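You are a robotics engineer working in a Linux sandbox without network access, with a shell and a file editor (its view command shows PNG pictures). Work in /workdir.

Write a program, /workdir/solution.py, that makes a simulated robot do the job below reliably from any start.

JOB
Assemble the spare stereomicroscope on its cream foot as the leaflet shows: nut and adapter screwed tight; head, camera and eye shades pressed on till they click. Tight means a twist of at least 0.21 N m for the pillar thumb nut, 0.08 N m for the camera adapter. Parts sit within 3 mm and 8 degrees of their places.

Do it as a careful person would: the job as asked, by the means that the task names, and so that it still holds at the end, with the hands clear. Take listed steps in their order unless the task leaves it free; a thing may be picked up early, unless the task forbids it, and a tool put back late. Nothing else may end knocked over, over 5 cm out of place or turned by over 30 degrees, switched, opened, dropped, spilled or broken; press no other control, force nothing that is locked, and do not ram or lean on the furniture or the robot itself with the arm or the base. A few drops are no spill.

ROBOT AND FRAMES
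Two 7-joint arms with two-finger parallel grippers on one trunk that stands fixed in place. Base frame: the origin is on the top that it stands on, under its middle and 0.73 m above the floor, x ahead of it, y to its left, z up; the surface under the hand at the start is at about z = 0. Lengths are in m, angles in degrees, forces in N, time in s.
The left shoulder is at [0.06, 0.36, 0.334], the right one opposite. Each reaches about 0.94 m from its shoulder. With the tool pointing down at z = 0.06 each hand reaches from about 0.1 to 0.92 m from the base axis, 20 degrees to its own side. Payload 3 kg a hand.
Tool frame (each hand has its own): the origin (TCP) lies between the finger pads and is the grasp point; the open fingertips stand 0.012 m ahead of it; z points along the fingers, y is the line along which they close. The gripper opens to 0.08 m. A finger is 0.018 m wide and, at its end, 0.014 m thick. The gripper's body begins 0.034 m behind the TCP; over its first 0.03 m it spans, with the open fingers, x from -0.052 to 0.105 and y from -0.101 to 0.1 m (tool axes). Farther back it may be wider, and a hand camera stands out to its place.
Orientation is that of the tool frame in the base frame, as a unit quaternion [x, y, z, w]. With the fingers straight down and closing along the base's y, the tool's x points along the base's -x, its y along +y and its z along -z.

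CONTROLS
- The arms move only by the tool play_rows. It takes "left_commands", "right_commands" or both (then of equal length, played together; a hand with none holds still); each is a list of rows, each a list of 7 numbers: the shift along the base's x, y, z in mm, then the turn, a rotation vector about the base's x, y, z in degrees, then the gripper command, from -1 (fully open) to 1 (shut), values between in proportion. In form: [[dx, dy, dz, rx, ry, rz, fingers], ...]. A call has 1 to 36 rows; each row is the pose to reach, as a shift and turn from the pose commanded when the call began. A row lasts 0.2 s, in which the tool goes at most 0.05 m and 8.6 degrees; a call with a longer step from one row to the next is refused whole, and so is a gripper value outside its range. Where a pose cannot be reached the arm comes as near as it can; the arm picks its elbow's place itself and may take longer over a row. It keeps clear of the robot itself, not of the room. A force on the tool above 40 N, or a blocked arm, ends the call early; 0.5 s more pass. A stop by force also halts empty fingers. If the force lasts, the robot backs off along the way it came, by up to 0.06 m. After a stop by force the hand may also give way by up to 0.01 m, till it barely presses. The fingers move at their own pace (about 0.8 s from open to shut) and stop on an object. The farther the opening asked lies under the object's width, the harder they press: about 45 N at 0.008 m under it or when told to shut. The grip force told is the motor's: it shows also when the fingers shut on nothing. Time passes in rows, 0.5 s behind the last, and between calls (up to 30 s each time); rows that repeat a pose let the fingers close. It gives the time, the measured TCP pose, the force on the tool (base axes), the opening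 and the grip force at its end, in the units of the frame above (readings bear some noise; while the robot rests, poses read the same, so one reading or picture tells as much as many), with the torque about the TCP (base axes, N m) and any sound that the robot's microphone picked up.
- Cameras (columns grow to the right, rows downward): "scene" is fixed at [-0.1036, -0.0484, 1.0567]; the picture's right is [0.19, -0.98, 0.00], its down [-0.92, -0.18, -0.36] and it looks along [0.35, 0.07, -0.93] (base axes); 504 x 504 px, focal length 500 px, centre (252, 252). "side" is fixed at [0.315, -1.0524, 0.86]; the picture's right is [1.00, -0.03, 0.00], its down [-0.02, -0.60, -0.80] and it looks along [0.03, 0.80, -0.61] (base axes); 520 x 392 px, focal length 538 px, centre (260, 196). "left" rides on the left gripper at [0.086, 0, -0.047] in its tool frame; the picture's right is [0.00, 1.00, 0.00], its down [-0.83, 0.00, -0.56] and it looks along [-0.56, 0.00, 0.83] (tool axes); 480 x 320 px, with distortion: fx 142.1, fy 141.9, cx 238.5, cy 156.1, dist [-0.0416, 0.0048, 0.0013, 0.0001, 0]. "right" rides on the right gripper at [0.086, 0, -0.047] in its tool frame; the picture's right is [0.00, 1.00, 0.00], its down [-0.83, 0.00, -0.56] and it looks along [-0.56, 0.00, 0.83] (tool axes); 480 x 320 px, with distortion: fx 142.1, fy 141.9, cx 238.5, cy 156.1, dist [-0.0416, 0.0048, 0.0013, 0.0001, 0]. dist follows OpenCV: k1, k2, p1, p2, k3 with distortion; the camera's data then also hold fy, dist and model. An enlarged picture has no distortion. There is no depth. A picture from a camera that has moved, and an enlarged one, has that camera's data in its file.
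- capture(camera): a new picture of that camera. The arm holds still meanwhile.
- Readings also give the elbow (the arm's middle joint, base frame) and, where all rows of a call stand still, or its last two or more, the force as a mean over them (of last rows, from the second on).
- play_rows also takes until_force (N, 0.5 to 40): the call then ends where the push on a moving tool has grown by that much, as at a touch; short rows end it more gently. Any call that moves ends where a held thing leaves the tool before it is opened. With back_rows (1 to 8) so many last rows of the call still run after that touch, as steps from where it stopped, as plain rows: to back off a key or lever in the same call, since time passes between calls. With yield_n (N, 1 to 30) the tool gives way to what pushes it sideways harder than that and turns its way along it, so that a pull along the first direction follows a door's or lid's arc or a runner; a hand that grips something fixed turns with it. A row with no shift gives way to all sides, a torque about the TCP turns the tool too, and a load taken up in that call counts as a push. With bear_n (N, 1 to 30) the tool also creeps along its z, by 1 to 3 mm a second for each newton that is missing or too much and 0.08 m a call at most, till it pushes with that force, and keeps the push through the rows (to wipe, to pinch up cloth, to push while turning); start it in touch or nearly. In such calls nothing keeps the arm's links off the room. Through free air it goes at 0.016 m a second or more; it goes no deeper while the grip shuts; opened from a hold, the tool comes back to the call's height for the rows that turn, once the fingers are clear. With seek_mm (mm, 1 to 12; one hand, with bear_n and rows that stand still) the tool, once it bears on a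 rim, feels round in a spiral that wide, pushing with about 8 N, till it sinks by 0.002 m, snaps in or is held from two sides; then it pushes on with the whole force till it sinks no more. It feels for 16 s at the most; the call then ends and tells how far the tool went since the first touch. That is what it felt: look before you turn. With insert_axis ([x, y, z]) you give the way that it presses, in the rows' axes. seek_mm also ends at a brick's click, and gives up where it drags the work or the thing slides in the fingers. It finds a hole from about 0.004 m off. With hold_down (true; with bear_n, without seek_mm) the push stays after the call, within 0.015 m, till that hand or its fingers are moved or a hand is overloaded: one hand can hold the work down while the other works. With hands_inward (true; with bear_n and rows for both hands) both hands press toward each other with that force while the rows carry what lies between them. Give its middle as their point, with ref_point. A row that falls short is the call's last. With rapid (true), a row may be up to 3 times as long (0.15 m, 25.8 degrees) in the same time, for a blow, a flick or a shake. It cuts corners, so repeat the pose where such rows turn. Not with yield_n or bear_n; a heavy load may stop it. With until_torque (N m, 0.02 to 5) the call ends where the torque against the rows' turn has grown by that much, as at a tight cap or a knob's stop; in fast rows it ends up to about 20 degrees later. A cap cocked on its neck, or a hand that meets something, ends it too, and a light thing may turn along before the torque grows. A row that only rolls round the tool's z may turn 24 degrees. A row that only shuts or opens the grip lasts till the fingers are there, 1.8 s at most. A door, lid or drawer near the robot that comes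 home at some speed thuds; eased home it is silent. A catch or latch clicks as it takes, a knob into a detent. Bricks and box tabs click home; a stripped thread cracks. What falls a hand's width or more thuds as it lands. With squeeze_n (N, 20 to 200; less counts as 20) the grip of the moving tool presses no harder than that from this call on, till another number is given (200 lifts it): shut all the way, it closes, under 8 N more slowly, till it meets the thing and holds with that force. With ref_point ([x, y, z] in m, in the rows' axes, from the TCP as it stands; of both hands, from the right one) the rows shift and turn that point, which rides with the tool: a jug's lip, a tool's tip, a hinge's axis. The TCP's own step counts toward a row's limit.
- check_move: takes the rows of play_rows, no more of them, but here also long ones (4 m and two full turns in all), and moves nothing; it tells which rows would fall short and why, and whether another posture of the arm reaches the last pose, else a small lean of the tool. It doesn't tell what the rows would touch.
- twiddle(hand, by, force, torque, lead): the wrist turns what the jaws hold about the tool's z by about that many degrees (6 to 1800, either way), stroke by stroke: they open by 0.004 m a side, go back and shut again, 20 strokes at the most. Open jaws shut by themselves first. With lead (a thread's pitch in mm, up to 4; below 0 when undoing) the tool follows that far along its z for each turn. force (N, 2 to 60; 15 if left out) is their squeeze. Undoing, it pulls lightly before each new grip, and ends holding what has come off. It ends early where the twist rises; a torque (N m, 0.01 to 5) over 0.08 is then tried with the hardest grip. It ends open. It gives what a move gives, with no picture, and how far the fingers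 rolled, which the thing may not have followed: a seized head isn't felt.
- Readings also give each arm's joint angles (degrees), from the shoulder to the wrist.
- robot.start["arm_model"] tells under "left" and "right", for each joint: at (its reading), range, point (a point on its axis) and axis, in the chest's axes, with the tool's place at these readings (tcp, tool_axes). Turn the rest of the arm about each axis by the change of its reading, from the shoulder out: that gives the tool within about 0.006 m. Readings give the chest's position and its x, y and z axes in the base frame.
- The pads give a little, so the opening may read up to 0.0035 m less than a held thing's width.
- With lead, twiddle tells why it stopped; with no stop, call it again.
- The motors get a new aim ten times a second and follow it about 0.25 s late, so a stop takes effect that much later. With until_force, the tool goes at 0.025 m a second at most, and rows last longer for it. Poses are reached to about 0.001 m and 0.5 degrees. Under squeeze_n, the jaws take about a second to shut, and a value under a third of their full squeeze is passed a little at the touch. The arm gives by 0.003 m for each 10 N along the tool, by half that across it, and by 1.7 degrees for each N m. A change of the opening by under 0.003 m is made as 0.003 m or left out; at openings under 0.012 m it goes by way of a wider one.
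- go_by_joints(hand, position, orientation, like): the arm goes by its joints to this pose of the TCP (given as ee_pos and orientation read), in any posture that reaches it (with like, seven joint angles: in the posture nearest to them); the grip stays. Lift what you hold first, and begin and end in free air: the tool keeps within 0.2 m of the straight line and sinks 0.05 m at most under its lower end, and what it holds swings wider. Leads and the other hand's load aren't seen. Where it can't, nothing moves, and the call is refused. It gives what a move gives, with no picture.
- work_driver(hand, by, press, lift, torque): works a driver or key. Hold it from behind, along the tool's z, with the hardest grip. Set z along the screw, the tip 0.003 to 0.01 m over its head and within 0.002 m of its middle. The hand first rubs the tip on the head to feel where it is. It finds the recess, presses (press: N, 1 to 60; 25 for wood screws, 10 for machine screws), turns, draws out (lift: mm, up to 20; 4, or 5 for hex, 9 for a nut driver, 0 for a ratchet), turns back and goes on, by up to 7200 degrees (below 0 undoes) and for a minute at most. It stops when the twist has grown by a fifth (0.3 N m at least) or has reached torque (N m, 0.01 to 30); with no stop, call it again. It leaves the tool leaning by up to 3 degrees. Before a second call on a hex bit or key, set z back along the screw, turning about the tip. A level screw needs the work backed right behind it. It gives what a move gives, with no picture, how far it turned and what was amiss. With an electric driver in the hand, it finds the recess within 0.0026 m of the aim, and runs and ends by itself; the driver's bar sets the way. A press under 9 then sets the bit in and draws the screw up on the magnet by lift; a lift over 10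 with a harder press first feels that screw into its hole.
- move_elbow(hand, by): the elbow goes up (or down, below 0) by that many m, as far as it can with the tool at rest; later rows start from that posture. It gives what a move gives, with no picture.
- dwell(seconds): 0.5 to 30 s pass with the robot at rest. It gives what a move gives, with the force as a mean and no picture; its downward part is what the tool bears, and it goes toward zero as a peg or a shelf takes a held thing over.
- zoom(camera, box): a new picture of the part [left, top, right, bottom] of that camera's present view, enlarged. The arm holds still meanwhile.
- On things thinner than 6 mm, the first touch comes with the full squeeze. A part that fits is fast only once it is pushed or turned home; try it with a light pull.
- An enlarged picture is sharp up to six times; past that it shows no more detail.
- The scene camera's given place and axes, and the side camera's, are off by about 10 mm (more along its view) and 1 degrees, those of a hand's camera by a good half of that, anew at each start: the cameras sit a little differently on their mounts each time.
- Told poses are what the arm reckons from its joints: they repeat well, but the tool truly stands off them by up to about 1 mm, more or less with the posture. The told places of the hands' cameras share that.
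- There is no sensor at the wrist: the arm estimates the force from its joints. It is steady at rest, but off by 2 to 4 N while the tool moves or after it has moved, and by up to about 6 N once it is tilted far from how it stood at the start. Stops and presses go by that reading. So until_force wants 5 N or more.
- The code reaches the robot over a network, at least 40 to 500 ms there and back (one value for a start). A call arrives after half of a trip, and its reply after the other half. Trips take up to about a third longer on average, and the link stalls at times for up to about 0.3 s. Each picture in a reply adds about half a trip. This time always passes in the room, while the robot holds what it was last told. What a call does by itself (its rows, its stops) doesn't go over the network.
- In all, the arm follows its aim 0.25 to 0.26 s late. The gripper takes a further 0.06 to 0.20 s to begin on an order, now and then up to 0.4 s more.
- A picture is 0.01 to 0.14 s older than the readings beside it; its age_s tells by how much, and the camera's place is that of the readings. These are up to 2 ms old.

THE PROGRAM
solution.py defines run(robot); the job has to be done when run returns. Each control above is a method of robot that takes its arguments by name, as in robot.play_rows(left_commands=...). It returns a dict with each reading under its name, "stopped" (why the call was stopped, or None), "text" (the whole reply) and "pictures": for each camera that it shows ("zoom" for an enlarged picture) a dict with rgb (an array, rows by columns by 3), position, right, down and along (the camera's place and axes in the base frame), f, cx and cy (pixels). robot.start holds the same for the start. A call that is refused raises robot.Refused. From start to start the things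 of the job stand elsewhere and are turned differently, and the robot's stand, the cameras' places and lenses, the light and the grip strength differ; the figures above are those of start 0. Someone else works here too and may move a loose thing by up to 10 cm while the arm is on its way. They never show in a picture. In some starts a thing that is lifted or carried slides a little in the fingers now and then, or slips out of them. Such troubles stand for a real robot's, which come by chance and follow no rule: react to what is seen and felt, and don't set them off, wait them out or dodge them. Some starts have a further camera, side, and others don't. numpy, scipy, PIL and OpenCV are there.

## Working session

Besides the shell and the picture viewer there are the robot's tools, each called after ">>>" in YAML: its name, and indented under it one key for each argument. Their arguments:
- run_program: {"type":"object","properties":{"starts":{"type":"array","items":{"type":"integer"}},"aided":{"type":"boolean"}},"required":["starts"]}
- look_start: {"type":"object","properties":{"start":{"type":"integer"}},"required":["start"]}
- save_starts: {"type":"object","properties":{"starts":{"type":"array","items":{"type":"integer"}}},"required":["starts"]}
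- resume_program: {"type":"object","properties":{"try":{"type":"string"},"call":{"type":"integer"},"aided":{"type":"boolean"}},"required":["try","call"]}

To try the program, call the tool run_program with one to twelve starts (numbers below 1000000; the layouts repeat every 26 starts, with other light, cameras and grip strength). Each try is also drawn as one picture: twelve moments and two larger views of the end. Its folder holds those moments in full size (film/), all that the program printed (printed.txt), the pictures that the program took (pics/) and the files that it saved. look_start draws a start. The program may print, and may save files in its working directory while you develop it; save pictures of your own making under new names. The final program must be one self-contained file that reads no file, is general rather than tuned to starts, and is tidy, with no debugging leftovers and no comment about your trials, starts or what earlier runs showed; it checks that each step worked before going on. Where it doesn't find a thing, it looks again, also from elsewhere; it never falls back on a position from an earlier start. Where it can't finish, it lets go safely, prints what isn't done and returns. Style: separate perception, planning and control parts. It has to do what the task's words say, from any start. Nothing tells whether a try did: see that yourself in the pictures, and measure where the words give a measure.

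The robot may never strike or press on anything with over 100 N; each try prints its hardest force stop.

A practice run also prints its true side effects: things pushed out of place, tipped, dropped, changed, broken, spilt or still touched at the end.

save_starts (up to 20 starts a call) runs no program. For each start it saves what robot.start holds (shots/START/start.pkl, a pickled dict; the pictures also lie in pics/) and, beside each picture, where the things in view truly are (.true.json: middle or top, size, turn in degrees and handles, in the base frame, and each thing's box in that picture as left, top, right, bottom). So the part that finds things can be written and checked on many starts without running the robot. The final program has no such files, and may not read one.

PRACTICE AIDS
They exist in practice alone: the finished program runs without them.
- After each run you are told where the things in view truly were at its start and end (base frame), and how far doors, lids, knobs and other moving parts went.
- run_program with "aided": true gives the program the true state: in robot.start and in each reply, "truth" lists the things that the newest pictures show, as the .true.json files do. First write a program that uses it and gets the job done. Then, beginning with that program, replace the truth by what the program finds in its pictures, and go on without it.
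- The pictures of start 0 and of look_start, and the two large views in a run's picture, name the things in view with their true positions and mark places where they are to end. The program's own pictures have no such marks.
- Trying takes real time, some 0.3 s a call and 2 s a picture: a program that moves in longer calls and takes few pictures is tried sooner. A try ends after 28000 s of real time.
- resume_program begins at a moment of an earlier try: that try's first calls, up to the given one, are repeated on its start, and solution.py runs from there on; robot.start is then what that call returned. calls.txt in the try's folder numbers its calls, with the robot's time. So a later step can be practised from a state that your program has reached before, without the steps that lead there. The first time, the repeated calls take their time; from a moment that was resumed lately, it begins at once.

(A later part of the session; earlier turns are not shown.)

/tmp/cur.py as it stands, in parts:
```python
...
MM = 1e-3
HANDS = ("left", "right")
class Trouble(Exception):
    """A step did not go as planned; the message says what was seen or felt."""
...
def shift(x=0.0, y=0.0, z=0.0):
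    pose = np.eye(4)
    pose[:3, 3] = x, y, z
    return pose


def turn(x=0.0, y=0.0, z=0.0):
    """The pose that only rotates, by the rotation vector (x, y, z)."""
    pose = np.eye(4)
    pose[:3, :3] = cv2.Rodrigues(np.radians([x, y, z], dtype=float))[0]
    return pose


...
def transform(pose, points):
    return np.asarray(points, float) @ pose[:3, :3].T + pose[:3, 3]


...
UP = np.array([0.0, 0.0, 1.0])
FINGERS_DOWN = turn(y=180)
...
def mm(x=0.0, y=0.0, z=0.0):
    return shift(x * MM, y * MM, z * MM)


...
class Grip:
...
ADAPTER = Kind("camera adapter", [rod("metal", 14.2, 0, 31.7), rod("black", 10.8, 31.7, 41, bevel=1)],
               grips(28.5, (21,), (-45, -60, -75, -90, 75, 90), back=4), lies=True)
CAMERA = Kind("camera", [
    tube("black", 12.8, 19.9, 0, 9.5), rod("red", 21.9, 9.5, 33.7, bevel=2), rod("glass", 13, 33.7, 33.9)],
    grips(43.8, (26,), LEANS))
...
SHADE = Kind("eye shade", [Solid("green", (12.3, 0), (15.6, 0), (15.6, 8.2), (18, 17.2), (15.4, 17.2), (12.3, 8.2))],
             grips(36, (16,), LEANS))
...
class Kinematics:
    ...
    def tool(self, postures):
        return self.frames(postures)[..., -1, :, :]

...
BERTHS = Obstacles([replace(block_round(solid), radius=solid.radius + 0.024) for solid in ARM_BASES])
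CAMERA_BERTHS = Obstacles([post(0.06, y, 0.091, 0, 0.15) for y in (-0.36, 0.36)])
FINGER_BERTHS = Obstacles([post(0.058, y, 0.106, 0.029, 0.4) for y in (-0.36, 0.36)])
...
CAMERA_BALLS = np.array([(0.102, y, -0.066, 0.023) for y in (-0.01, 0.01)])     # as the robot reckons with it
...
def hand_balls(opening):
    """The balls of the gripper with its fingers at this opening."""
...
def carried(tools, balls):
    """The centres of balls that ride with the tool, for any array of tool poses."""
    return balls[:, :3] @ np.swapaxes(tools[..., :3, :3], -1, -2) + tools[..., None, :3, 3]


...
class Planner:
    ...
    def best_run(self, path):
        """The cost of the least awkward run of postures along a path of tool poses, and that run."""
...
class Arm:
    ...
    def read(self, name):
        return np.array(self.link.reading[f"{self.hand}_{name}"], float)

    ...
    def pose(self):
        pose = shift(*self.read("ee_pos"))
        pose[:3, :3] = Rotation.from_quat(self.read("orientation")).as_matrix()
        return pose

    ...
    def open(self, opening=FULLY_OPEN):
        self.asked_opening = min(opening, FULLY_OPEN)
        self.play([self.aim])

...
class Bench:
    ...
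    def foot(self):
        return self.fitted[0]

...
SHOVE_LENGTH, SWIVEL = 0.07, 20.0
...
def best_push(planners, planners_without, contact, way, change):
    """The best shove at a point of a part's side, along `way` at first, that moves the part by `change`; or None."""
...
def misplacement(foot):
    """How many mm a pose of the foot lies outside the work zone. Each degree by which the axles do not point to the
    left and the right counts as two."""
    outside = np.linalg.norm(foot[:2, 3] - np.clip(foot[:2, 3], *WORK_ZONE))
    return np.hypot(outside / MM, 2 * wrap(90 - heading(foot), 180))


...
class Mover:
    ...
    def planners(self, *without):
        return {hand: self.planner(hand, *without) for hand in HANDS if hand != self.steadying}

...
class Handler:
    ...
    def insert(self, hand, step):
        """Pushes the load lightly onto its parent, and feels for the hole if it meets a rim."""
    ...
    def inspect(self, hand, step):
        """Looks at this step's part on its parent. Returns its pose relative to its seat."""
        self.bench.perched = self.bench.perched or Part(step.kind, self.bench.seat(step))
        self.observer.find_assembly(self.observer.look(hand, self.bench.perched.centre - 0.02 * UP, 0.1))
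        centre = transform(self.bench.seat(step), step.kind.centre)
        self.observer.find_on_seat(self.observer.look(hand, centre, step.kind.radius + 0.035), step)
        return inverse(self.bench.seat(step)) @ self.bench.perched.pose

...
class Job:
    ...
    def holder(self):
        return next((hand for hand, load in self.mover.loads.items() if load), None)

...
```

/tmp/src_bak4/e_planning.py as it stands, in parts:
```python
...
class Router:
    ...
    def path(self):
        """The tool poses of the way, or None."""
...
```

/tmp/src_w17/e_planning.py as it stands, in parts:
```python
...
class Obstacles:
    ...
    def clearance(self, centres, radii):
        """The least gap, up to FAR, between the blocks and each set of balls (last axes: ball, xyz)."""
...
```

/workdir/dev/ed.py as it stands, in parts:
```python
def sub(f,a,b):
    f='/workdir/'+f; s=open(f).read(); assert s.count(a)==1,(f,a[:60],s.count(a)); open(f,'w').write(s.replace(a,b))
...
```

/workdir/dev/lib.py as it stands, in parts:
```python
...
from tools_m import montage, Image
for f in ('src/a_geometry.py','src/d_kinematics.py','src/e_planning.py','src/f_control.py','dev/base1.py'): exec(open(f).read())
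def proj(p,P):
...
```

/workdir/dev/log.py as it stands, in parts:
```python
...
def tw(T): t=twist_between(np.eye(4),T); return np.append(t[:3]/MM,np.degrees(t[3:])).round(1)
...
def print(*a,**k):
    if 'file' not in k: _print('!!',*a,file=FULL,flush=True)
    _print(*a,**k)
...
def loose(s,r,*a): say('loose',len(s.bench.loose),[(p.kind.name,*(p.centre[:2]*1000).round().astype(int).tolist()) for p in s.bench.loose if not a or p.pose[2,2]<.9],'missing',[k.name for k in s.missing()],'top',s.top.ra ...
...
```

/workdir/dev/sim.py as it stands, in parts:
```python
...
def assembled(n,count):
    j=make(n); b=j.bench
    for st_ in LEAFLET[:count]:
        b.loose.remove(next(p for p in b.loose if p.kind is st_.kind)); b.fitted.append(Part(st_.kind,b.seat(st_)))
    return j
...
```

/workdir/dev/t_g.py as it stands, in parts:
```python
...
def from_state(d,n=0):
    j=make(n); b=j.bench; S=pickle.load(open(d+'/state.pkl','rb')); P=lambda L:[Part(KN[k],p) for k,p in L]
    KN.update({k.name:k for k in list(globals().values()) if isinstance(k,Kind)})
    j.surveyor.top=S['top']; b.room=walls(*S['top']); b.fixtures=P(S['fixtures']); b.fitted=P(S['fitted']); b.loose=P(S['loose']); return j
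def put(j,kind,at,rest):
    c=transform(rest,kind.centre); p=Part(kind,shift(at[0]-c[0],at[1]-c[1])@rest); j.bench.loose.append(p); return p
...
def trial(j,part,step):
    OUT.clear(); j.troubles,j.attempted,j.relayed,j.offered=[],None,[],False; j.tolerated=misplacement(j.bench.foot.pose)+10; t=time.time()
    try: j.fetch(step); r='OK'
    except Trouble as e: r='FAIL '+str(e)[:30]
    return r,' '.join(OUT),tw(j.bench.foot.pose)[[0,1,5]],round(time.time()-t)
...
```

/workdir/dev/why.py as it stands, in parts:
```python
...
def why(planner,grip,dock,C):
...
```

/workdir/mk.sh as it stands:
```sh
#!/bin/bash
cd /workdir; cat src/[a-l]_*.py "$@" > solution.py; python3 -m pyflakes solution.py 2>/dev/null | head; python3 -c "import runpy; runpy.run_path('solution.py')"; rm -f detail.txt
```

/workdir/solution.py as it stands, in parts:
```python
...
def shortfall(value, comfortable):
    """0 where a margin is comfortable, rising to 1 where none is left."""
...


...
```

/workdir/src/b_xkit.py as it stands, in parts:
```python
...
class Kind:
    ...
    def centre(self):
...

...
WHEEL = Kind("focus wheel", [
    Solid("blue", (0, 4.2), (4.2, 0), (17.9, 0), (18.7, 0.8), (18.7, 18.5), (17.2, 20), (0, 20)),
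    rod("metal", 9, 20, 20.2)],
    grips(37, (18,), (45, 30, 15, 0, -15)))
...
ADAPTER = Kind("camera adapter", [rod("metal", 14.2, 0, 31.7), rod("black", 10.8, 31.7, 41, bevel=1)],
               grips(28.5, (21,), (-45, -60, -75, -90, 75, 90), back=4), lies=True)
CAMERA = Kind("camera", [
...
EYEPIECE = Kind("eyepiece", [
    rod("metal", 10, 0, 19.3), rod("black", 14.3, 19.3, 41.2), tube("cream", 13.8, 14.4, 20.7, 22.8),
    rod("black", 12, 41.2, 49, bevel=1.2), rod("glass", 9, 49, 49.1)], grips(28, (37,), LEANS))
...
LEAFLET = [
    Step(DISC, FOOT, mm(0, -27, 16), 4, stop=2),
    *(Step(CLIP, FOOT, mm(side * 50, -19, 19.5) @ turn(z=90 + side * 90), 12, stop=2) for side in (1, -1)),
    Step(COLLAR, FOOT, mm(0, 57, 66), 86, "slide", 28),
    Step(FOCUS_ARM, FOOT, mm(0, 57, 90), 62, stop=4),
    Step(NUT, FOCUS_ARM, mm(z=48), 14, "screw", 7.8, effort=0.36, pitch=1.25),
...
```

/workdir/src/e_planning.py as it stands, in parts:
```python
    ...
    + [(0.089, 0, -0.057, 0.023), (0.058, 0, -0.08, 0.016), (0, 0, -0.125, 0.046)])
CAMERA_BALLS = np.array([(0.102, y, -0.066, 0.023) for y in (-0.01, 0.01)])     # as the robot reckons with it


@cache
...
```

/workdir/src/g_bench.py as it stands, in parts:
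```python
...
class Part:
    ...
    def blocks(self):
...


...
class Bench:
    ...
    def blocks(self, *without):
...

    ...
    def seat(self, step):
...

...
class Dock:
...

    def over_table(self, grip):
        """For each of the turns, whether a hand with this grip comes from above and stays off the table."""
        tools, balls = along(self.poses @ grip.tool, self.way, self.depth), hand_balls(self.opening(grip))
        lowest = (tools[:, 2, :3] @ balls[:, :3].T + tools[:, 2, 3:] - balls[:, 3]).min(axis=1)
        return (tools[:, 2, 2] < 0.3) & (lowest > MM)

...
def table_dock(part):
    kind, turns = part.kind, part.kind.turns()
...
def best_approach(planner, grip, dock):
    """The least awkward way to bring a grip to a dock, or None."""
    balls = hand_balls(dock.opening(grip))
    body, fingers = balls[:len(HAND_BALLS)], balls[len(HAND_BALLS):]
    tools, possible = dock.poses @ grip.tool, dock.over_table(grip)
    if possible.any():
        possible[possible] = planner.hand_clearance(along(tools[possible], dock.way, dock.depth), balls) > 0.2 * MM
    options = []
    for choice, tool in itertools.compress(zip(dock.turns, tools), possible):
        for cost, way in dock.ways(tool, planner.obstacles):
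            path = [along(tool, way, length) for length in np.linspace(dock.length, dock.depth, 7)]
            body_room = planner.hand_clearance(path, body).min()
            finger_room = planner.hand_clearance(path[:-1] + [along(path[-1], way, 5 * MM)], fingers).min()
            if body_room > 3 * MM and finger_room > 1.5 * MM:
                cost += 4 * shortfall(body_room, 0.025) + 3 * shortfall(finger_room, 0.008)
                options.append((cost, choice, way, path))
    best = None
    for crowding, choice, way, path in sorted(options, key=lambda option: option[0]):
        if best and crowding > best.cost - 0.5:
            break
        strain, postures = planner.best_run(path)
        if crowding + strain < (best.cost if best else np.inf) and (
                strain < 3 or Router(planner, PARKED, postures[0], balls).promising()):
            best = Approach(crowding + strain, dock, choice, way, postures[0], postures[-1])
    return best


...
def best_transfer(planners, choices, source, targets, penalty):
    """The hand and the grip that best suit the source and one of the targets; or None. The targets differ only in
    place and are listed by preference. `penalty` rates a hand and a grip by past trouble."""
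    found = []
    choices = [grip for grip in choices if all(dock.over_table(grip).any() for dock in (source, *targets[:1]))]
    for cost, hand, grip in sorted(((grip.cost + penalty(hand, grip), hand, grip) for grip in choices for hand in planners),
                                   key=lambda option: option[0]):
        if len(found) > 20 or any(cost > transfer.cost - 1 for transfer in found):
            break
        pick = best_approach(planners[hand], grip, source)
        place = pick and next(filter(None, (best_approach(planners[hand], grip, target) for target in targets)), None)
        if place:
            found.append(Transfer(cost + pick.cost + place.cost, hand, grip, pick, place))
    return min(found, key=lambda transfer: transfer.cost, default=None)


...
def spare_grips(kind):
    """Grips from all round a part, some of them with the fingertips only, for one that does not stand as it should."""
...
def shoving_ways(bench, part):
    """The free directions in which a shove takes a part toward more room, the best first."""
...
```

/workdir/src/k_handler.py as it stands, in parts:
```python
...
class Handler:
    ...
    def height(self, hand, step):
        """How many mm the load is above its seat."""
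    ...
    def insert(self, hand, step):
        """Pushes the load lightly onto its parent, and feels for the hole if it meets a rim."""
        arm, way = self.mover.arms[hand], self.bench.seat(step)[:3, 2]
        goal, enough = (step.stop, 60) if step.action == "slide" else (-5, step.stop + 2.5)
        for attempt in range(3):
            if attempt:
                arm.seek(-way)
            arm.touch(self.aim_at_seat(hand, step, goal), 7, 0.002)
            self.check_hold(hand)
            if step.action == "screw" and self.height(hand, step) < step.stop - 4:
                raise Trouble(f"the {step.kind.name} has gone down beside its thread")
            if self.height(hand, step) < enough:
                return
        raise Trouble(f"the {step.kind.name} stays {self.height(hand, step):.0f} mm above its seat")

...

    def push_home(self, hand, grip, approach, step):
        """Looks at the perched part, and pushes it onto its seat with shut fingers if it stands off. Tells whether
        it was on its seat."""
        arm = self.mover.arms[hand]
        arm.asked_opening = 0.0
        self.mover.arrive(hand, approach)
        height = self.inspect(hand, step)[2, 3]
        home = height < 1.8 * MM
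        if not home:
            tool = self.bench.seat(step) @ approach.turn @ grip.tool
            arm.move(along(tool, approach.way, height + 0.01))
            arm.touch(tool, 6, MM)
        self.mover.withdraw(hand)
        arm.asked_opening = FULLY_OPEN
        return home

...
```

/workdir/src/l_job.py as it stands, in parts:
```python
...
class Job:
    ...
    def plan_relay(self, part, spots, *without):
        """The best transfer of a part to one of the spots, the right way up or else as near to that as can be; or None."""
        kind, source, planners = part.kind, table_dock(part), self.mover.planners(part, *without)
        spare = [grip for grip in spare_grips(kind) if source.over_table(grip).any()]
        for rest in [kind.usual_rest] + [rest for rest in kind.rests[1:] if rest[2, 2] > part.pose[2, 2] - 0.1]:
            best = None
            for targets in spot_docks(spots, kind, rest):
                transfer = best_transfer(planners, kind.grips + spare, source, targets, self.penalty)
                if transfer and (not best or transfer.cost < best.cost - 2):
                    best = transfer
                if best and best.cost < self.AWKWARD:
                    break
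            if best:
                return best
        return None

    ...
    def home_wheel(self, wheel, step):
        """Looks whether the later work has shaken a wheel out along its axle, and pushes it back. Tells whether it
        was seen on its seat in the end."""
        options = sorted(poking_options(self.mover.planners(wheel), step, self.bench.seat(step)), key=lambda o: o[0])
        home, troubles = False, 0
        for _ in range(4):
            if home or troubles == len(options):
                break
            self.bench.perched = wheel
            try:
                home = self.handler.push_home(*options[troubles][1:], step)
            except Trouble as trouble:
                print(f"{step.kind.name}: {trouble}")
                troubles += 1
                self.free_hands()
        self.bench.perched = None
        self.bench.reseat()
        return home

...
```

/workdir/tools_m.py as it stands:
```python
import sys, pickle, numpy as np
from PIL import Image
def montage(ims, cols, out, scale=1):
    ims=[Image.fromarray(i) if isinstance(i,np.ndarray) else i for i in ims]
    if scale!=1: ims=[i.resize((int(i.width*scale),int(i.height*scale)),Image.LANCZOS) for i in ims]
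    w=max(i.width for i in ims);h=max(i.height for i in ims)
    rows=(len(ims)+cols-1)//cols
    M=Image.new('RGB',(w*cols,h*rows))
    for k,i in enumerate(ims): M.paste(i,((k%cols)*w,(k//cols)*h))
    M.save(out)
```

```bash
cd /workdir && cp -r src /tmp/src_w18 && cat dev/t_g.py | head -70; sed -n 1,94p src/g_bench.py; ls runs | grep start37
```

```text
import sys; A=sys.argv[1:]; sys.argv=sys.argv[:1]
exec(open('/workdir/dev/why.py').read())
def from_state(d,n=0):
    j=make(n); b=j.bench; S=pickle.load(open(d+'/state.pkl','rb')); P=lambda L:[Part(KN[k],p) for k,p in L]
    KN.update({k.name:k for k in list(globals().values()) if isinstance(k,Kind)})
    j.surveyor.top=S['top']; b.room=walls(*S['top']); b.fixtures=P(S['fixtures']); b.fitted=P(S['fitted']); b.loose=P(S['loose']); return j
def put(j,kind,at,rest):
    c=transform(rest,kind.centre); p=Part(kind,shift(at[0]-c[0],at[1]-c[1])@rest); j.bench.loose.append(p); return p
if not A:
    j=from_state('runs/082_start43'); b=j.bench; step=LEAFLET[7]
    print([(p.kind.name,(p.centre*1000).round()) for p in b.loose])
    print([ (r[2,2].round(2)) for r in WHEEL.rests], WHEEL.usual_rest[2,2], tw(b.fixtures[1].pose), tw(b.foot.pose))
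    part=put(j,WHEEL,(.466,-.059),[r for r in WHEEL.rests if r[2,2]<-.9][0])
    print('ways',[w.round(2) for w in shoving_ways(b,part)])
    for h,pl in j.mover.planners(part).items():
        C=Counter()
        for g in WHEEL.grips+spare_grips(WHEEL): why(pl,g,table_dock(part),C)
        print(h,dict(C))
    t=time.time(); print(j.next_move(part,step)[0], best_shove(j.mover.planners(),j.mover.planners(part),b,part), time.time()-t)
def trial(j,part,step):
    OUT.clear(); j.troubles,j.attempted,j.relayed,j.offered=[],None,[],False; j.tolerated=misplacement(j.bench.foot.pose)+10; t=time.time()
    try: j.fetch(step); r='OK'
    except Trouble as e: r='FAIL '+str(e)[:30]
    return r,' '.join(OUT),tw(j.bench.foot.pose)[[0,1,5]],round(time.time()-t)
if A==['one']:
    j=from_state('runs/082_start43'); part=put(j,WHEEL,(.466,-.059),[r for r in WHEEL.rests if r[2,2]<-.9][0]); print(trial(j,part,LEAFLET[7]))
if A and A[0]=='grid':
    rng=np.random.default_rng(int(A[1]))
    for k in range(int(A[2])):
        n=rng.choice(list(LAY)); kind,count=[(WHEEL,7),(WHEEL,6),(EYEPIECE,14),(NUT,5),(ADAPTER,12),(SHADE,16)][rng.integers(6)]
        j=assembled(n,count); b=j.bench
        if misplacement(b.foot.pose)>30: continue
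        b.loose.remove(next(p for p in b.loose if p.kind is kind)); b.loose=[p for p in b.loose if p.kind is not kind]
        for _ in range(100):
            at=b.foot.pose[:2,3]+(rng.uniform(.05,.17),rng.uniform(-.12,.12)); rest=turn(z=rng.uniform(0,360))@kind.rests[rng.integers(len(kind.rests))]
            part=put(j,kind,at,rest)
            if Obstacles(b.blocks(part)).clearance(transform(part.pose,kind.hull),0.)>.001: break
            b.loose.remove(part)
        else: continue
        print(n,kind.name,((at-b.foot.pose[:2,3])*1000).round(),'up %.1f'%rest[2,2],*trial(j,part,LEAFLET[count]),flush=True)
if A==['turn']:
    for n,f in ((4,(.27,-.023,-62)),(3,(.30,.07,-115))):
        j=make(n); b=j.bench; b.foot.pose=shift(*f[:2])@turn(z=f[2]); OUT.clear(); t=time.time(); j.arrange_foot(LEAFLET[0]); print(n,OUT,tw(b.foot.pose),round(time.time()-t))
if A and A[0]=='poke':
    seen=set()
    def fos(s,v,step):
        w=s.bench.perched
        w.pose=s.bench.seat(step)@mm(z=0 if w in seen else 4); seen.add(w)
    Observer.find_on_seat=fos; Observer.find_assembly=lambda *a:None
    _ph=Handler.push_home
    def ph(s,h,g,a,st): OUT.append(f'{h[0]}{a.cost:.0f}'); return _ph(s,h,g,a,st)
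    Handler.push_home=ph
    for d in sorted(glob.glob('runs/079_*')+glob.glob('runs/08[02]_*')+glob.glob('runs/075_*'))[int(A[1])::2]:
        if not os.path.exists(d+'/state.pkl'): continue
        j=from_state(d); b=j.bench
        if len(b.fitted)<19: continue
        OUT.clear(); t=time.time()
        r=[j.home_wheel(p,s) for p,s in zip(b.fitted[1:],LEAFLET) if s.kind is WHEEL]
        for h in HANDS: j.mover.park(h)
        print(d[5:],tw(b.foot.pose)[[0,1,5]],r,*OUT,round(time.time()-t),flush=True)
# ======================================================================================
# Planning: what is on the bench, and how a part gets from one place to another
# ======================================================================================

@dataclass(eq=False)
class Part:
    kind: Kind
    pose: np.ndarray

    @property
    def centre(self):
        return transform(self.pose, self.kind.centre)

    @property
    def solids(self):
        return placed(self.kind.solids, self.pose)

    @property
    def toppled(self):
        return abs(self.pose[2, 2] - self.kind.usual_rest[2, 2]) > 0.05

    def overlaps(self, other):
        """Whether the two parts' ground plans cut each other by more than a little."""
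        plans = [cv2.convexHull(np.float32(transform(p.pose, p.kind.hull)[:, :2] / MM)) for p in (self, other)]
        return cv2.intersectConvexConvex(*plans)[0] > 0.15 * min(map(cv2.contourArea, plans))

    @property
    def blocks(self):
        return [block_round(solid) for solid in self.solids if solid.top - solid.bottom > 0.5 * MM]


def joined(parts, frame=np.eye(4)):
    """Several parts taken as one."""
    solids = placed([solid for part in parts for solid in part.solids], inverse(frame))
    return Part(Kind("assembly", solids, period=360), frame)


@dataclass
class Bench:
    room: list = field(default_factory=list)        # walls, and what has not been looked at
    fixtures: list = field(default_factory=lambda: [Part(STAND, np.eye(4))])
    fitted: list = field(default_factory=list)      # the foot, and the parts on it in the leaflet's order
    loose: list = field(default_factory=list)
    perched: Part = None                            # a part that sits on its parent but is not home yet
    head_turn: float = 0.0                          # how far the head is turned from its place

    @property
    def foot(self):
        return self.fitted[0]

    def parts(self, *without):
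        return [part for part in self.fixtures + self.fitted + self.loose + [self.perched] if part not in (*without, None)]

    def blocks(self, *without):
        return self.room + [block for part in self.parts(*without) for block in part.blocks]

    def find(self, kind, which=0):
        return [part for part in self.fitted if part.kind is kind][which]

    def parent(self, step):
        return self.find(step.parent, step.which)

    def seat(self, step):
        return self.parent(step).pose @ step.seat

    def level(self, kind):
        """How many loose fits lie between the foot and a part on it."""
        return 0 if kind is FOOT else 1 + self.level(next(step.parent for step in LEAFLET if step.kind is kind))

    def floor_under(self, point):
        """The spot under a point, on the foot's top or else on the table."""
        over_foot = (np.abs(transform(inverse(self.foot.pose), point)[:2]) < FOOT_SIZE[:2]).all()
        return np.append(point[:2], FOOT_SIZE[2] if over_foot else 0.0)

    def inside_another(self, part):
        others = Obstacles([block for other in self.parts(part) for block in other.blocks])
        return others.clearance(transform(part.pose, part.kind.mass_centre)[None], 0) < -4 * MM

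    def forget(self, part):
        self.loose = [other for other in self.loose if other is not part]
        self.perched = None if part is self.perched else self.perched

    def move_from(self, part, change):
        """Moves a fitted part, and all that were put on after it."""
        for later in filter(None, self.fitted[self.fitted.index(part):] + [self.perched]):
            later.pose = change @ later.pose

    def reseat(self):
        """Puts the fitted parts where they belong on the foot."""
        for part, step in zip(self.fitted[1:], LEAFLET):
            part.pose = self.seat(step) @ turn(z=self.head_turn if step.kind is HEAD else 0)


@dataclass
080_start37
```

```bash
cd /workdir && export OMP_NUM_THREADS=1 OPENBLAS_NUM_THREADS=1 && python3 - <<'EOF'
import sys; sys.path.insert(0,'dev')
from ed import *
import inspect; print(inspect.getsource(sub))
EOF
cat dev/why.py | head -40; grep "EXAM" runs/080_start37/detail.txt | grep -v NONE | tail -3; grep '!!' runs/080_start37/detail.txt | sort | uniq -c; grep -n "^LEANS\|^FINGERS_DOWN" -A1 src/*.py
```

```text
def sub(f,a,b):
    f='/workdir/'+f; s=open(f).read(); assert s.count(a)==1,(f,a[:60],s.count(a)); open(f,'w').write(s.replace(a,b))

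__name__='x'; exec(open('/workdir/dev/sim.py').read())
def why(planner,grip,dock,C):
    balls=hand_balls(min(grip.width+dock.gape,FULLY_OPEN)); body,fingers=balls[:len(HAND_BALLS)],balls[len(HAND_BALLS):]
    for choice in dock.turns:
        tool=dock.pose@choice@grip.tool
        if tool[2,2]>.3: continue
        for c,way in dock.ways(tool,planner.obstacles):
            path=[along(tool,way,l) for l in np.linspace(dock.length,dock.depth,7)]
            if planner.hand_clearance(path[-1],fingers)<.0002 or planner.hand_clearance(path[:-1]+[along(path[-1],way,.005)],fingers).min()<.0015: C['finger']+=1; continue
            if planner.hand_clearance(path,body).min()<.003: C['body']+=1; continue
            Q=planner.kinematics.postures(path[0])
            if not len(Q): C['noIK']+=1; continue
            cost,run=planner.best_run(path)
            if cost<np.inf: C['OK']+=1; continue
            runs,counts=planner.foresee(Q,path); ok=counts==7
            C['follow' if not ok.any() else 'odd' if np.isfinite(planner.strain(runs[ok])).any() else 'slack' if planner.kinematics.slack(runs[ok]).min(1).max()<2.5 else 'arm']+=1
for a in sys.argv[1:]:
    n,i=map(int,a.split(':')); step=LEAFLET[i]; j=make(n); b=j.bench
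    for st_ in LEAFLET[:i]:
        if st_.kind is not step.kind: b.loose.remove(next(p for p in b.loose if p.kind is st_.kind))
        b.fitted.append(Part(st_.kind,b.seat(st_)))
    for part in [p for p in b.loose if p.kind is step.kind]:
        r=[]
        for h,pl in j.mover.planners(part).items():
            C=Counter()
            for g in step.kind.grips: why(pl,g,table_dock(part),C)
            r.append((h[0],dict(C)))
        if not any('OK' in c for _,c in r):
            near=sorted((round(np.linalg.norm((p.centre-part.centre)[:2])*1000),p.kind.name) for p in b.parts(part) if p.kind is not STAND)[:3]
            print(n,step.kind.name,(part.centre[:2]*1000).round(),round(heading(part.pose)),r,near)
        else: print(n,step.kind.name,(part.centre[:2]*1000).round(),'pickable',[h for h,c in r if 'OK' in c])
  EXAM focus wheel [117] up [ 1.  0. -0.] [ 15. 255.  19.]
  EXAM focus wheel [145] up [ 1.  0. -0.] [ 16. 255.  19.]
  EXAM focus wheel [173] up [ 1.  0. -0.] [ 15. 255.  19.]
      1 !! Stopped: the focus wheel could not be fitted. Not fitted: focus wheel, light ring, zoom objective, zoom ring, binocular head, camera adapter, camera, eyepiece, eyepiece, eye shade, eye shade.
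      1 !! calls 1330 t 2849.6 cpu 584
      3 !! focus wheel: no hand can take the focus wheel where it lies
      8 !! focus wheel: the focus wheel is not to be seen on its seat
      1 !! focus wheel: the right arm was held up: stopped in row 32 (right hand): the held thing left the tool; the commanded pose is now the measured one
src/a_geometry.py:101:FINGERS_DOWN = turn(y=180)
src/a_geometry.py-102-
--
src/b_xkit.py:107:LEANS = (0, 15, -15, 30, -25, 42, 51)
src/b_xkit.py-108-TUBES = [mm(side * 30, -19.4, 42) @ turn(x=30) for side in (1, -1)]
```

```bash
cd /workdir && export OMP_NUM_THREADS=1 OPENBLAS_NUM_THREADS=1 && python3 - <<'EOF'
import sys; sys.path.insert(0,'dev')
from ed import *
sub('src/g_bench.py','''    def over_table(self, grip):
        """For each of the turns, whether a hand with this grip comes from above and stays off the table."""
''','''    def admits(self, grip):
        """For each of the turns, whether a hand with this grip comes from above, stays off the table and sees where
        it goes."""
''')
sub('src/g_bench.py','return (tools[:, 2, 2] < 0.3) & (lowest > MM)','return (tools[:, 2, 2] < 0.3) & (lowest > MM) & (tools[:, :3, :3] @ CAMERA_SIGHT @ self.way < 0.15)')
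sub('src/g_bench.py','dock.poses @ grip.tool, dock.over_table(grip)','dock.poses @ grip.tool, dock.admits(grip)')
sub('src/g_bench.py','all(dock.over_table(grip).any()','all(dock.admits(grip).any()')
sub('src/l_job.py','source.over_table(grip)','source.admits(grip)')
sub('src/e_planning.py','''# as the robot reckons with it
''','''# as the robot reckons with it
CAMERA_SIGHT = np.array([-0.56, 0.0, 0.83])
''')
sub('src/b_xkit.py','(-45, -60, -75, -90, 75, 90)','(-45, -60, 75, 90)')
sub('src/k_handler.py','''        goal, enough = (step.stop, 60) if step.action == "slide" else (-5, step.stop + 2.5)
''','''        goal, enough = (step.stop, 60) if step.action == "slide" else (-5, step.stop + 2.5)
        lowest = step.stop - 4 if step.action == "screw" else -2.5
''')
sub('src/k_handler.py','''            if step.action == "screw" and self.height(hand, step) < step.stop - 4:
                raise Trouble(f"the {step.kind.name} has gone down beside its thread")
''','''            if way @ UP > 0.5 and self.height(hand, step) < lowest:
                raise Trouble(f"the {step.kind.name} has gone down beside its seat")
''')
sub('src/k_handler.py','''    def push_home(self, hand, grip, approach, step):
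        """Looks at the perched part, and pushes it onto its seat with shut fingers if it stands off. Tells whether
        it was on its seat."""''','''    def push_home(self, hand, grip, approach, step, tolerance):
        """Looks at the perched part, and pushes it onto its seat with shut fingers if it stands off by more than so
        many mm. Tells whether it was on its seat."""''')
sub('src/k_handler.py','home = height < 1.8 * MM','home = height < tolerance * MM')
sub('src/l_job.py','''        for _ in range(4):
            if home or''','''        for tolerance in (1.8, 2.3, 2.8, 2.8):
            if home or''')
sub('src/l_job.py','options[troubles][1:], step)','options[troubles][1:], step, tolerance)')
EOF
grep -n "over_table" -r dev/*.py | head -3; sed -n 1,12p dev/sim.py | cut -c1-200
cat > dev/t_h.py <<'EOF'
import sys; B=sys.argv[1:]; sys.argv=[sys.argv[0],'none']
exec(open('/workdir/dev/t_g.py').read())
def case(i):
    if i==0:
        j=from_state('runs/087_start60'); kind,at,step=EYEPIECE,(.016,-.257),LEAFLET[15]
    else:
        j=from_state('runs/080_start37'); kind,at,step=WHEEL,(.015,.255),LEAFLET[7]
    j.bench.loose=[p for p in j.bench.loose if p.kind is not kind]
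    rest=[r for r in kind.rests if abs(r[2,2])<.2][0]; rest=turn(z=-np.degrees(np.arctan2(rest[1,2],rest[0,2])))@rest
    return j,put(j,kind,at,rest),step
if B==['why']:
  for i in (0,1):
    j,part,step=case(i); b=j.bench
    print(part.kind.name,part.pose[:3,2].round(2),part.centre.round(3),'ways',[w.round(2) for w in shoving_ways(b,part)], Obstacles(b.blocks(part)).clearance(transform(part.pose,part.kind.outline),0.))
    for h,pl in j.mover.planners(part).items():
        C=Counter(); t=time.time()
        for g in part.kind.grips+spare_grips(part.kind):
            d=table_dock(part); d=replace(d,turns=[t_ for t_,ok in zip(d.turns,d.admits(g)) if ok]); why(pl,g,d,C)
        print(h,dict(C),round(time.time()-t))
EOF
timeout 200 python3 dev/t_h.py why
```

```text
# kinematic dry run of the whole job with perfect knowledge
exec(open('/workdir/dev/show.py').read().split("if __name__")[0])
import time,traceback
LAY=pickle.load(open('dev/layouts.pkl','rb'))
class Mock:
    class Refused(Exception): pass
    def __init__(s,i):
        s.start=pickle.load(open(f'/workdir/shots/{i%13}/start.pkl','rb')); s.s=dict(s.start,stopped=None); s.k={h:Kinematics(h,s.start) for h in HANDS}; s.resets=0; s.rows=0; s.width=.03
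        for h in HANDS: s.setq(h,PARKED)
        s.start.update(s.s)
    def setq(s,h,q):
        T=s.k[h].tool(np.array(q)); s.s=dict(s.s); s.s[h+'_joint angles']=list(q); s.s[h+'_ee_pos']=list(T[:3,3]); s.s[h+'_orientation']=list(Rotation.from_matrix(T[:3,:3]).as_quat()); return s.s
eyepiece [ 1.    0.   -0.01] [ 0.02 -0.26  0.01] ways [array([0.5 , 0.87, 0.  ]), array([0.17, 0.98, 0.  ]), array([-0.17,  0.98,  0.  ]), array([-0.5 ,  0.87,  0.  ])] -0.0062768060037829195
left {'finger': 4148, 'body': 36} 4
right {'finger': 4148, 'body': 36} 3
focus wheel [1. 0. 0.] [0.01 0.26 0.02] ways [array([ 0.17, -0.98,  0.  ]), array([-0.17, -0.98,  0.  ])] -0.003511317378128223
left {'finger': 8595, 'body': 1652, 'arm': 240} 17
right {'finger': 8595, 'body': 1880, 'follow': 12} 10
```

```bash
cd /workdir && export OMP_NUM_THREADS=1 OPENBLAS_NUM_THREADS=1 && ./mk.sh && head -3 dev/show.py | cut -c1-160 && cat >> dev/t_h.py <<'EOF'
if B and B[0]=='shove':
    def fingertips(height): return [Grip(mm(z=height + abs(pitch) / 6) @ turn(y=pitch) @ mm(z=12) @ FINGERS_DOWN, 0.0, 0.0) for pitch in (0,20,-20,-35,40,55)]
    j,part,step=case(int(B[1])); b=j.bench
    middle, hull = transform(part.pose, part.kind.mass_centre) * (1, 1, 0), transform(part.pose, part.kind.hull)
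    P,PW=j.mover.planners(),j.mover.planners(part); sg=-np.sign(middle[1])
    for ang in (0,20,160,180):
        way=turn(z=sg*ang)[:3,0]
        for aside in (0,.008,.014):
            t=time.time(); c=middle+((hull-middle)@way).min()*way+(0,sg*aside,0)
            s=best_push(P,PW,c,way,shift(*SHOVE_LENGTH*way))
            print(ang,aside,s and (s.hand,round(s.approach.cost,1),s.path[0][:3,2].round(2)),round(time.time()-t,1),flush=True)
EOF
(timeout 100 python3 dev/t_h.py shove 0 > /tmp/o0 2>&1 & timeout 100 python3 dev/t_h.py shove 1 > /tmp/o1 2>&1; wait); cat /tmp/o0; echo; cat /tmp/o1
```

```text
import sys,os,pickle,glob; sys.path.insert(0,'/workdir'); os.chdir('/workdir')
from tools_m import montage, Image
for f in sorted(glob.glob('src/[a-l]_*.py')): exec(open(f).read())
0 0 None 0.6
0 0.008 None 0.7
0 0.014 None 0.7
20 0 None 0.6
20 0.008 None 0.6
20 0.014 None 0.6
160 0 None 0.5
160 0.008 None 0.5
160 0.014 None 0.5
180 0 None 0.5
180 0.008 None 0.6
180 0.014 None 0.7

0 0 None 0.6
0 0.008 None 0.6
0 0.014 None 0.6
20 0 None 0.6
20 0.008 None 0.6
20 0.014 None 0.6
160 0 None 0.6
160 0.008 None 0.6
160 0.014 None 0.6
180 0 None 0.5
180 0.008 None 0.7
180 0.014 None 0.7
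```

```bash
cd /workdir && export OMP_NUM_THREADS=1 OPENBLAS_NUM_THREADS=1 && cat >> dev/t_h.py <<'EOF'
if B and B[0]=='lim':
    j,part,step=case(int(B[1])); b=j.bench; sg=-np.sign(part.centre[1]); PW=j.mover.planners(part)
    balls=hand_balls(0.0); bulky=balls[:,3]>.015; radii = balls[:, 3] + 11 * MM * (bulky & (balls[:, 0] < 0.05))
    for x in (-.03,.0,.03,.06):
      for dy in (0,.01):
        rows=[]
        for pitch in (0,20,-20,-35,40,55,70):
            for hd in range(0,360,15):
                T=shift(x,part.centre[1]+sg*dy)@turn(z=hd)@mm(z=6+abs(pitch)/6)@turn(y=pitch)@mm(z=12)@FINGERS_DOWN; c=carried(T,balls)
                v=np.array([PW['left'].obstacles.clearance(c[~bulky],balls[~bulky,3]),PW['left'].obstacles.clearance(c[bulky],balls[bulky,3]),BERTHS.clearance(c[bulky],radii[bulky]),FINGER_BERTHS.clearance(c[~bulky],radii[~bulky]),CAMERA_BERTHS.clearance(carried(T,CAMERA_BALLS),CAMERA_BALLS[:,3])])*1000
                rows.append((v.min(),pitch,hd,v.round(),T))
        rows.sort(key=lambda r:-r[0]); ok=[r for r in rows if r[0]>-1]
        reach=[(h[0],r[1],r[2],round(c,1)) for r in ok for h in HANDS for c in [PW[h].best_run([r[4]])[0]] if c<np.inf]
        print(x,dy,rows[0][1:4],len(ok),sorted(reach,key=lambda r:r[3])[:3],flush=True)
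EOF
(timeout 100 python3 dev/t_h.py lim 0 > /tmp/o0 2>&1 & timeout 100 python3 dev/t_h.py lim 1 > /tmp/o1 2>&1; wait); cat /tmp/o0; echo; cat /tmp/o1
```

```text
-0.03 0 (70, 90, array([ 7., 24., 19., 21., 48.])) 6 [('r', -35, 285, 5.4), ('l', -35, 285, 6.1)]
-0.03 0.01 (70, 90, array([16., 16., 29., 29., 57.])) 11 [('r', -35, 300, 4.2), ('r', -35, 285, 5.5), ('l', -35, 285, 7.2)]
0.0 0 (70, 90, array([ 7., 13., 19.,  6., 36.])) 4 []
0.0 0.01 (70, 90, array([16., 10., 29., 15., 45.])) 9 [('r', 55, 75, 4.6), ('r', -35, 285, 5.6), ('r', -35, 270, 5.6)]
0.03 0 (70, 90, array([ 7.,  4., 19.,  1., 29.])) 3 [('r', 70, 60, 2.9), ('l', 70, 60, 4.1)]
0.03 0.01 (55, 105, array([12., 20.,  7.,  8.,  9.])) 11 [('r', 55, 60, 1.6), ('r', 70, 60, 3.0), ('l', 55, 60, 3.6)]
0.06 0 (70, 75, array([ 5., 17., 18.,  1., 25.])) 3 [('r', 70, 60, 2.9), ('l', 70, 60, 4.0)]
0.06 0.01 (55, 90, array([13., 16.,  7.,  6.,  5.])) 11 [('r', 55, 60, 1.1), ('l', 55, 60, 2.4), ('r', 55, 75, 2.6)]

-0.03 0 (70, 270, array([ 9., 35., 21., 22., 50.])) 8 [('l', 55, 240, 4.0), ('r', -35, 90, 4.4), ('l', -35, 75, 5.3)]
-0.03 0.01 (70, 270, array([18., 25., 31., 31., 59.])) 11 [('l', -35, 60, 4.1), ('l', -35, 75, 5.6), ('r', -35, 75, 7.5)]
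0.0 0 (70, 270, array([ 9., 31., 21.,  8., 38.])) 6 [('l', 55, 285, 4.5)]
0.0 0.01 (70, 270, array([18., 21., 31., 17., 47.])) 9 [('l', 55, 285, 4.6), ('l', -35, 75, 5.8), ('l', -35, 90, 5.9)]
0.03 0 (70, 270, array([ 9., 35., 21.,  1., 31.])) 4 [('l', 70, 300, 2.9), ('r', 70, 300, 4.1)]
0.03 0.01 (55, 255, array([14., 33.,  9., 10., 11.])) 11 [('l', 55, 300, 1.6), ('l', 70, 300, 3.0), ('r', 55, 300, 3.5)]
0.06 0 (70, 270, array([ 9., 45., 21.,  1., 30.])) 3 [('l', 70, 300, 3.9), ('r', 70, 300, 5.0)]
0.06 0.01 (70, 270, array([18., 36., 31.,  7., 40.])) 11 [('l', 55, 300, 1.0), ('r', 55, 300, 2.6), ('l', 55, 285, 2.8)]
```

```bash
cd /workdir && export OMP_NUM_THREADS=1 OPENBLAS_NUM_THREADS=1 && cat >> dev/t_h.py <<'EOF'
if B and B[0]=='lying':
    rng=np.random.default_rng(int(B[1]))
    for k in range(int(B[2])):
        n=rng.choice(list(LAY)); kind,count=[(ADAPTER,12),(EYEPIECE,14),(ADAPTER,12),(SHADE,16),(CAMERA,13)][k%5]
        j=assembled(n,count); b=j.bench
        if misplacement(b.foot.pose)>30: continue
        b.loose=[p for p in b.loose if p.kind is not kind]
        for _ in range(100):
            at=(rng.uniform(.15,.62),rng.uniform(-.45,.45)); rest=turn(z=rng.uniform(0,360))@[r for r in kind.rests if abs(r[2,2])<.8][0]
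            part=put(j,kind,at,rest)
            if Obstacles(b.blocks(part)).clearance(transform(part.pose,kind.hull),0.)>.04: break
            b.loose.remove(part)
        else: continue
        r=trial(j,part,LEAFLET[count]); h=j.holder()
        print(n,kind.name,np.round(at,2),*r,h and tw(j.mover.loads[h].grip.tool@FINGERS_DOWN)[3:],flush=True)
EOF
(timeout 150 python3 dev/t_h.py lying 1 14 > /tmp/o0 2>&1 & timeout 150 python3 dev/t_h.py lying 2 14 > /tmp/o1 2>&1; wait); cut -c1-170 /tmp/o0 /tmp/o1
```

```text
7 camera adapter [ 0.6  -0.32] OK camerR4 [383.4 157.2 -87.9] 0 [  0. -45.   0.]
7 eyepiece [ 0.3  -0.07] OK eyepiL4 [383.4 157.2 -87.9] 1 [ 0. 80.  0.]
3 camera adapter [ 0.41 -0.43] OK camerR4 [338.3  71.9 -95.8] 0 [  0. -60.   0.]
6 eye shade [ 0.4  -0.15] OK eye sL5 [343.   55.6 -95.5] 2 [ 0. 80.  0.]
1 camera [ 0.25 -0.21] OK camerL5 [377.6 -18.5 -89.4] 2 [ 0. 70.  0.]
7 eye shade [0.61 0.42] OK eye sL6 [383.4 157.2 -87.9] 1 [ 0. 80.  0.]
7 camera [ 0.58 -0.41] OK camerR6 [383.4 157.2 -87.9] 4 [ 0. 80.  0.]
14 camera adapter [ 0.43 -0.22] OK camerR8 [317.  203.7  88.3] 2 [  0. -60.   0.]
6 eyepiece [0.22 0.29] OK eyepiL6r eyepiL7 [343.   55.6 -95.5] 52 [ 0. 80.  0.]
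11 camera adapter [0.24 0.27] OK camerR6r camerR5 [326.8 -59.8 -93.1] 7 [  0. -45.   0.]
11 eye shade [0.19 0.32] OK eye sL11r eye sL6 [326.8 -59.8 -93.1] 34 [  0. -50.   0.]
12 camera adapter [0.29 0.28] OK camerR10 [372.6 127.9 -84.3] 2 [  0. -60.   0.]
3 eyepiece [0.43 0.21] OK eyepiL8 [338.3  71.9 -95.8] 98 [  0. 110.   0.]
14 camera adapter [ 0.22 -0.06] OK camerR6 [317.  203.7  88.3] 2 [ 0. 75.  0.]
6 camera adapter [0.45 0.42] OK camerL4 [343.   55.6 -95.5] 0 [  0. -60.   0.]
5 eyepiece [ 0.24 -0.14] OK eyepiL6 [339.2  39.9 -90. ] 5 [  0. -50.   0.]
5 camera adapter [0.57 0.25] OK camerR10 [339.2  39.9 -90. ] 0 [ 0. 90.  0.]
14 eye shade [ 0.2  -0.27] OK eye sL13 [317.  203.7  88.3] 14 [ 0. 90.  0.]
14 camera [0.34 0.01] OK camerR5 [317.  203.7  88.3] 1 [  0. -60.   0.]
7 camera adapter [0.36 0.35] OK camerL3 [383.4 157.2 -87.9] 0 [  0. -45.   0.]
12 eyepiece [ 0.2  -0.42] OK eyepiR6r eyepiL5 [372.6 127.9 -84.3] 17 [ 0. 90.  0.]
8 camera adapter [0.57 0.3 ] OK camerL10 [360.5   9.7 -90.7] 0 [ 0. 75.  0.]
6 eye shade [ 0.34 -0.27] OK eye sL6 [343.   55.6 -95.5] 3 [  0. 100.   0.]
```

```bash
cd /workdir && export OMP_NUM_THREADS=1 OPENBLAS_NUM_THREADS=1 && python3 - <<'EOF'
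import sys; sys.path.insert(0,'dev')
from ed import *
sub('src/g_bench.py','''                cost += 4 * shortfall(body_room, 0.025) + 3 * shortfall(finger_room, 0.008)
''','''                blindness = max(tool[:3, :3] @ CAMERA_SIGHT @ dock.way + 0.2, 0)
                cost += 4 * shortfall(body_room, 0.025) + 3 * shortfall(finger_room, 0.008) + 10 * blindness
''')
EOF
./mk.sh; awk 'length>124{print FILENAME": "FNR}' solution.py; grep -n -i "debug\|trial\|truth\|open(\|pickle\|start [0-9]" solution.py | head; (timeout 170 python3 dev/sim.py 3 11 > /tmp/o0 2>&1 & timeout 170 python3 dev/sim.py 12 14 > /tmp/o1 2>&1; wait); cut -c1-400 /tmp/o0 /tmp/o1
```

```text
1464:    def open(self, opening=FULLY_OPEN):
2511:            arm.open(opening)
2529:        self.mover.arms[hand].open(self.mover.arms[hand].opening + gape)
2679:            arm.open(opening)
3 stageR2 stageR3 stageL4 stop R5 focusL1 pillaR1 focusL2 focusL9r focusL2 lightL0 zoom R3 zoom R1 binocL1 camerL6 HOLDL2/-38/90 camerL6 eyepiL1 eyepiR3 eye sR1 eye sL2 resets 79 rows 2245 40 s
11 stageR1 stageR3 stageR5r stageR3 stop R4 focusL1 pillaR0 focusR1 focusR3 lightR0 zoom L3 zoom L1 binocR1 camerR6 HOLDL2/-38/90 camerL1 eyepiL0 eyepiL3 eye sR1 eye sR10r eye sR0 resets 81 rows 2515 68 s
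12 stageL2 stageR2 stageL7 stop L3 focusR2 pillaR2 focusL4 focusL2 lightR1 zoom L0 zoom L1 binocL1 camerR7 HOLDR1/38/90 camerR4 eyepiR0 eyepiR2 eye sR0 eye sR0 resets 63 rows 2089 27 s
light ring: the right arm has no free way
14 stageL9r stageL2 stageR11r stageL4 stageL14r stageL4 stop L4 focusR2 pillaR3 focusL1 focusL3 lightR4 lightL5 zoom R0 zoom L2 binocR1 camerL5r camerL4 HOLDL1/38/90 camerL2 eyepiL0 eyepiR0 eye sL0 eye sL1 resets 99 rows 2711 75 s
```

```bash
cd /workdir && ./mk.sh && cp solution.py /tmp/final_v5.py && tail -5 solution.py
```

```text
        self.let_go()


def run(robot):
    Job(robot).run()
```

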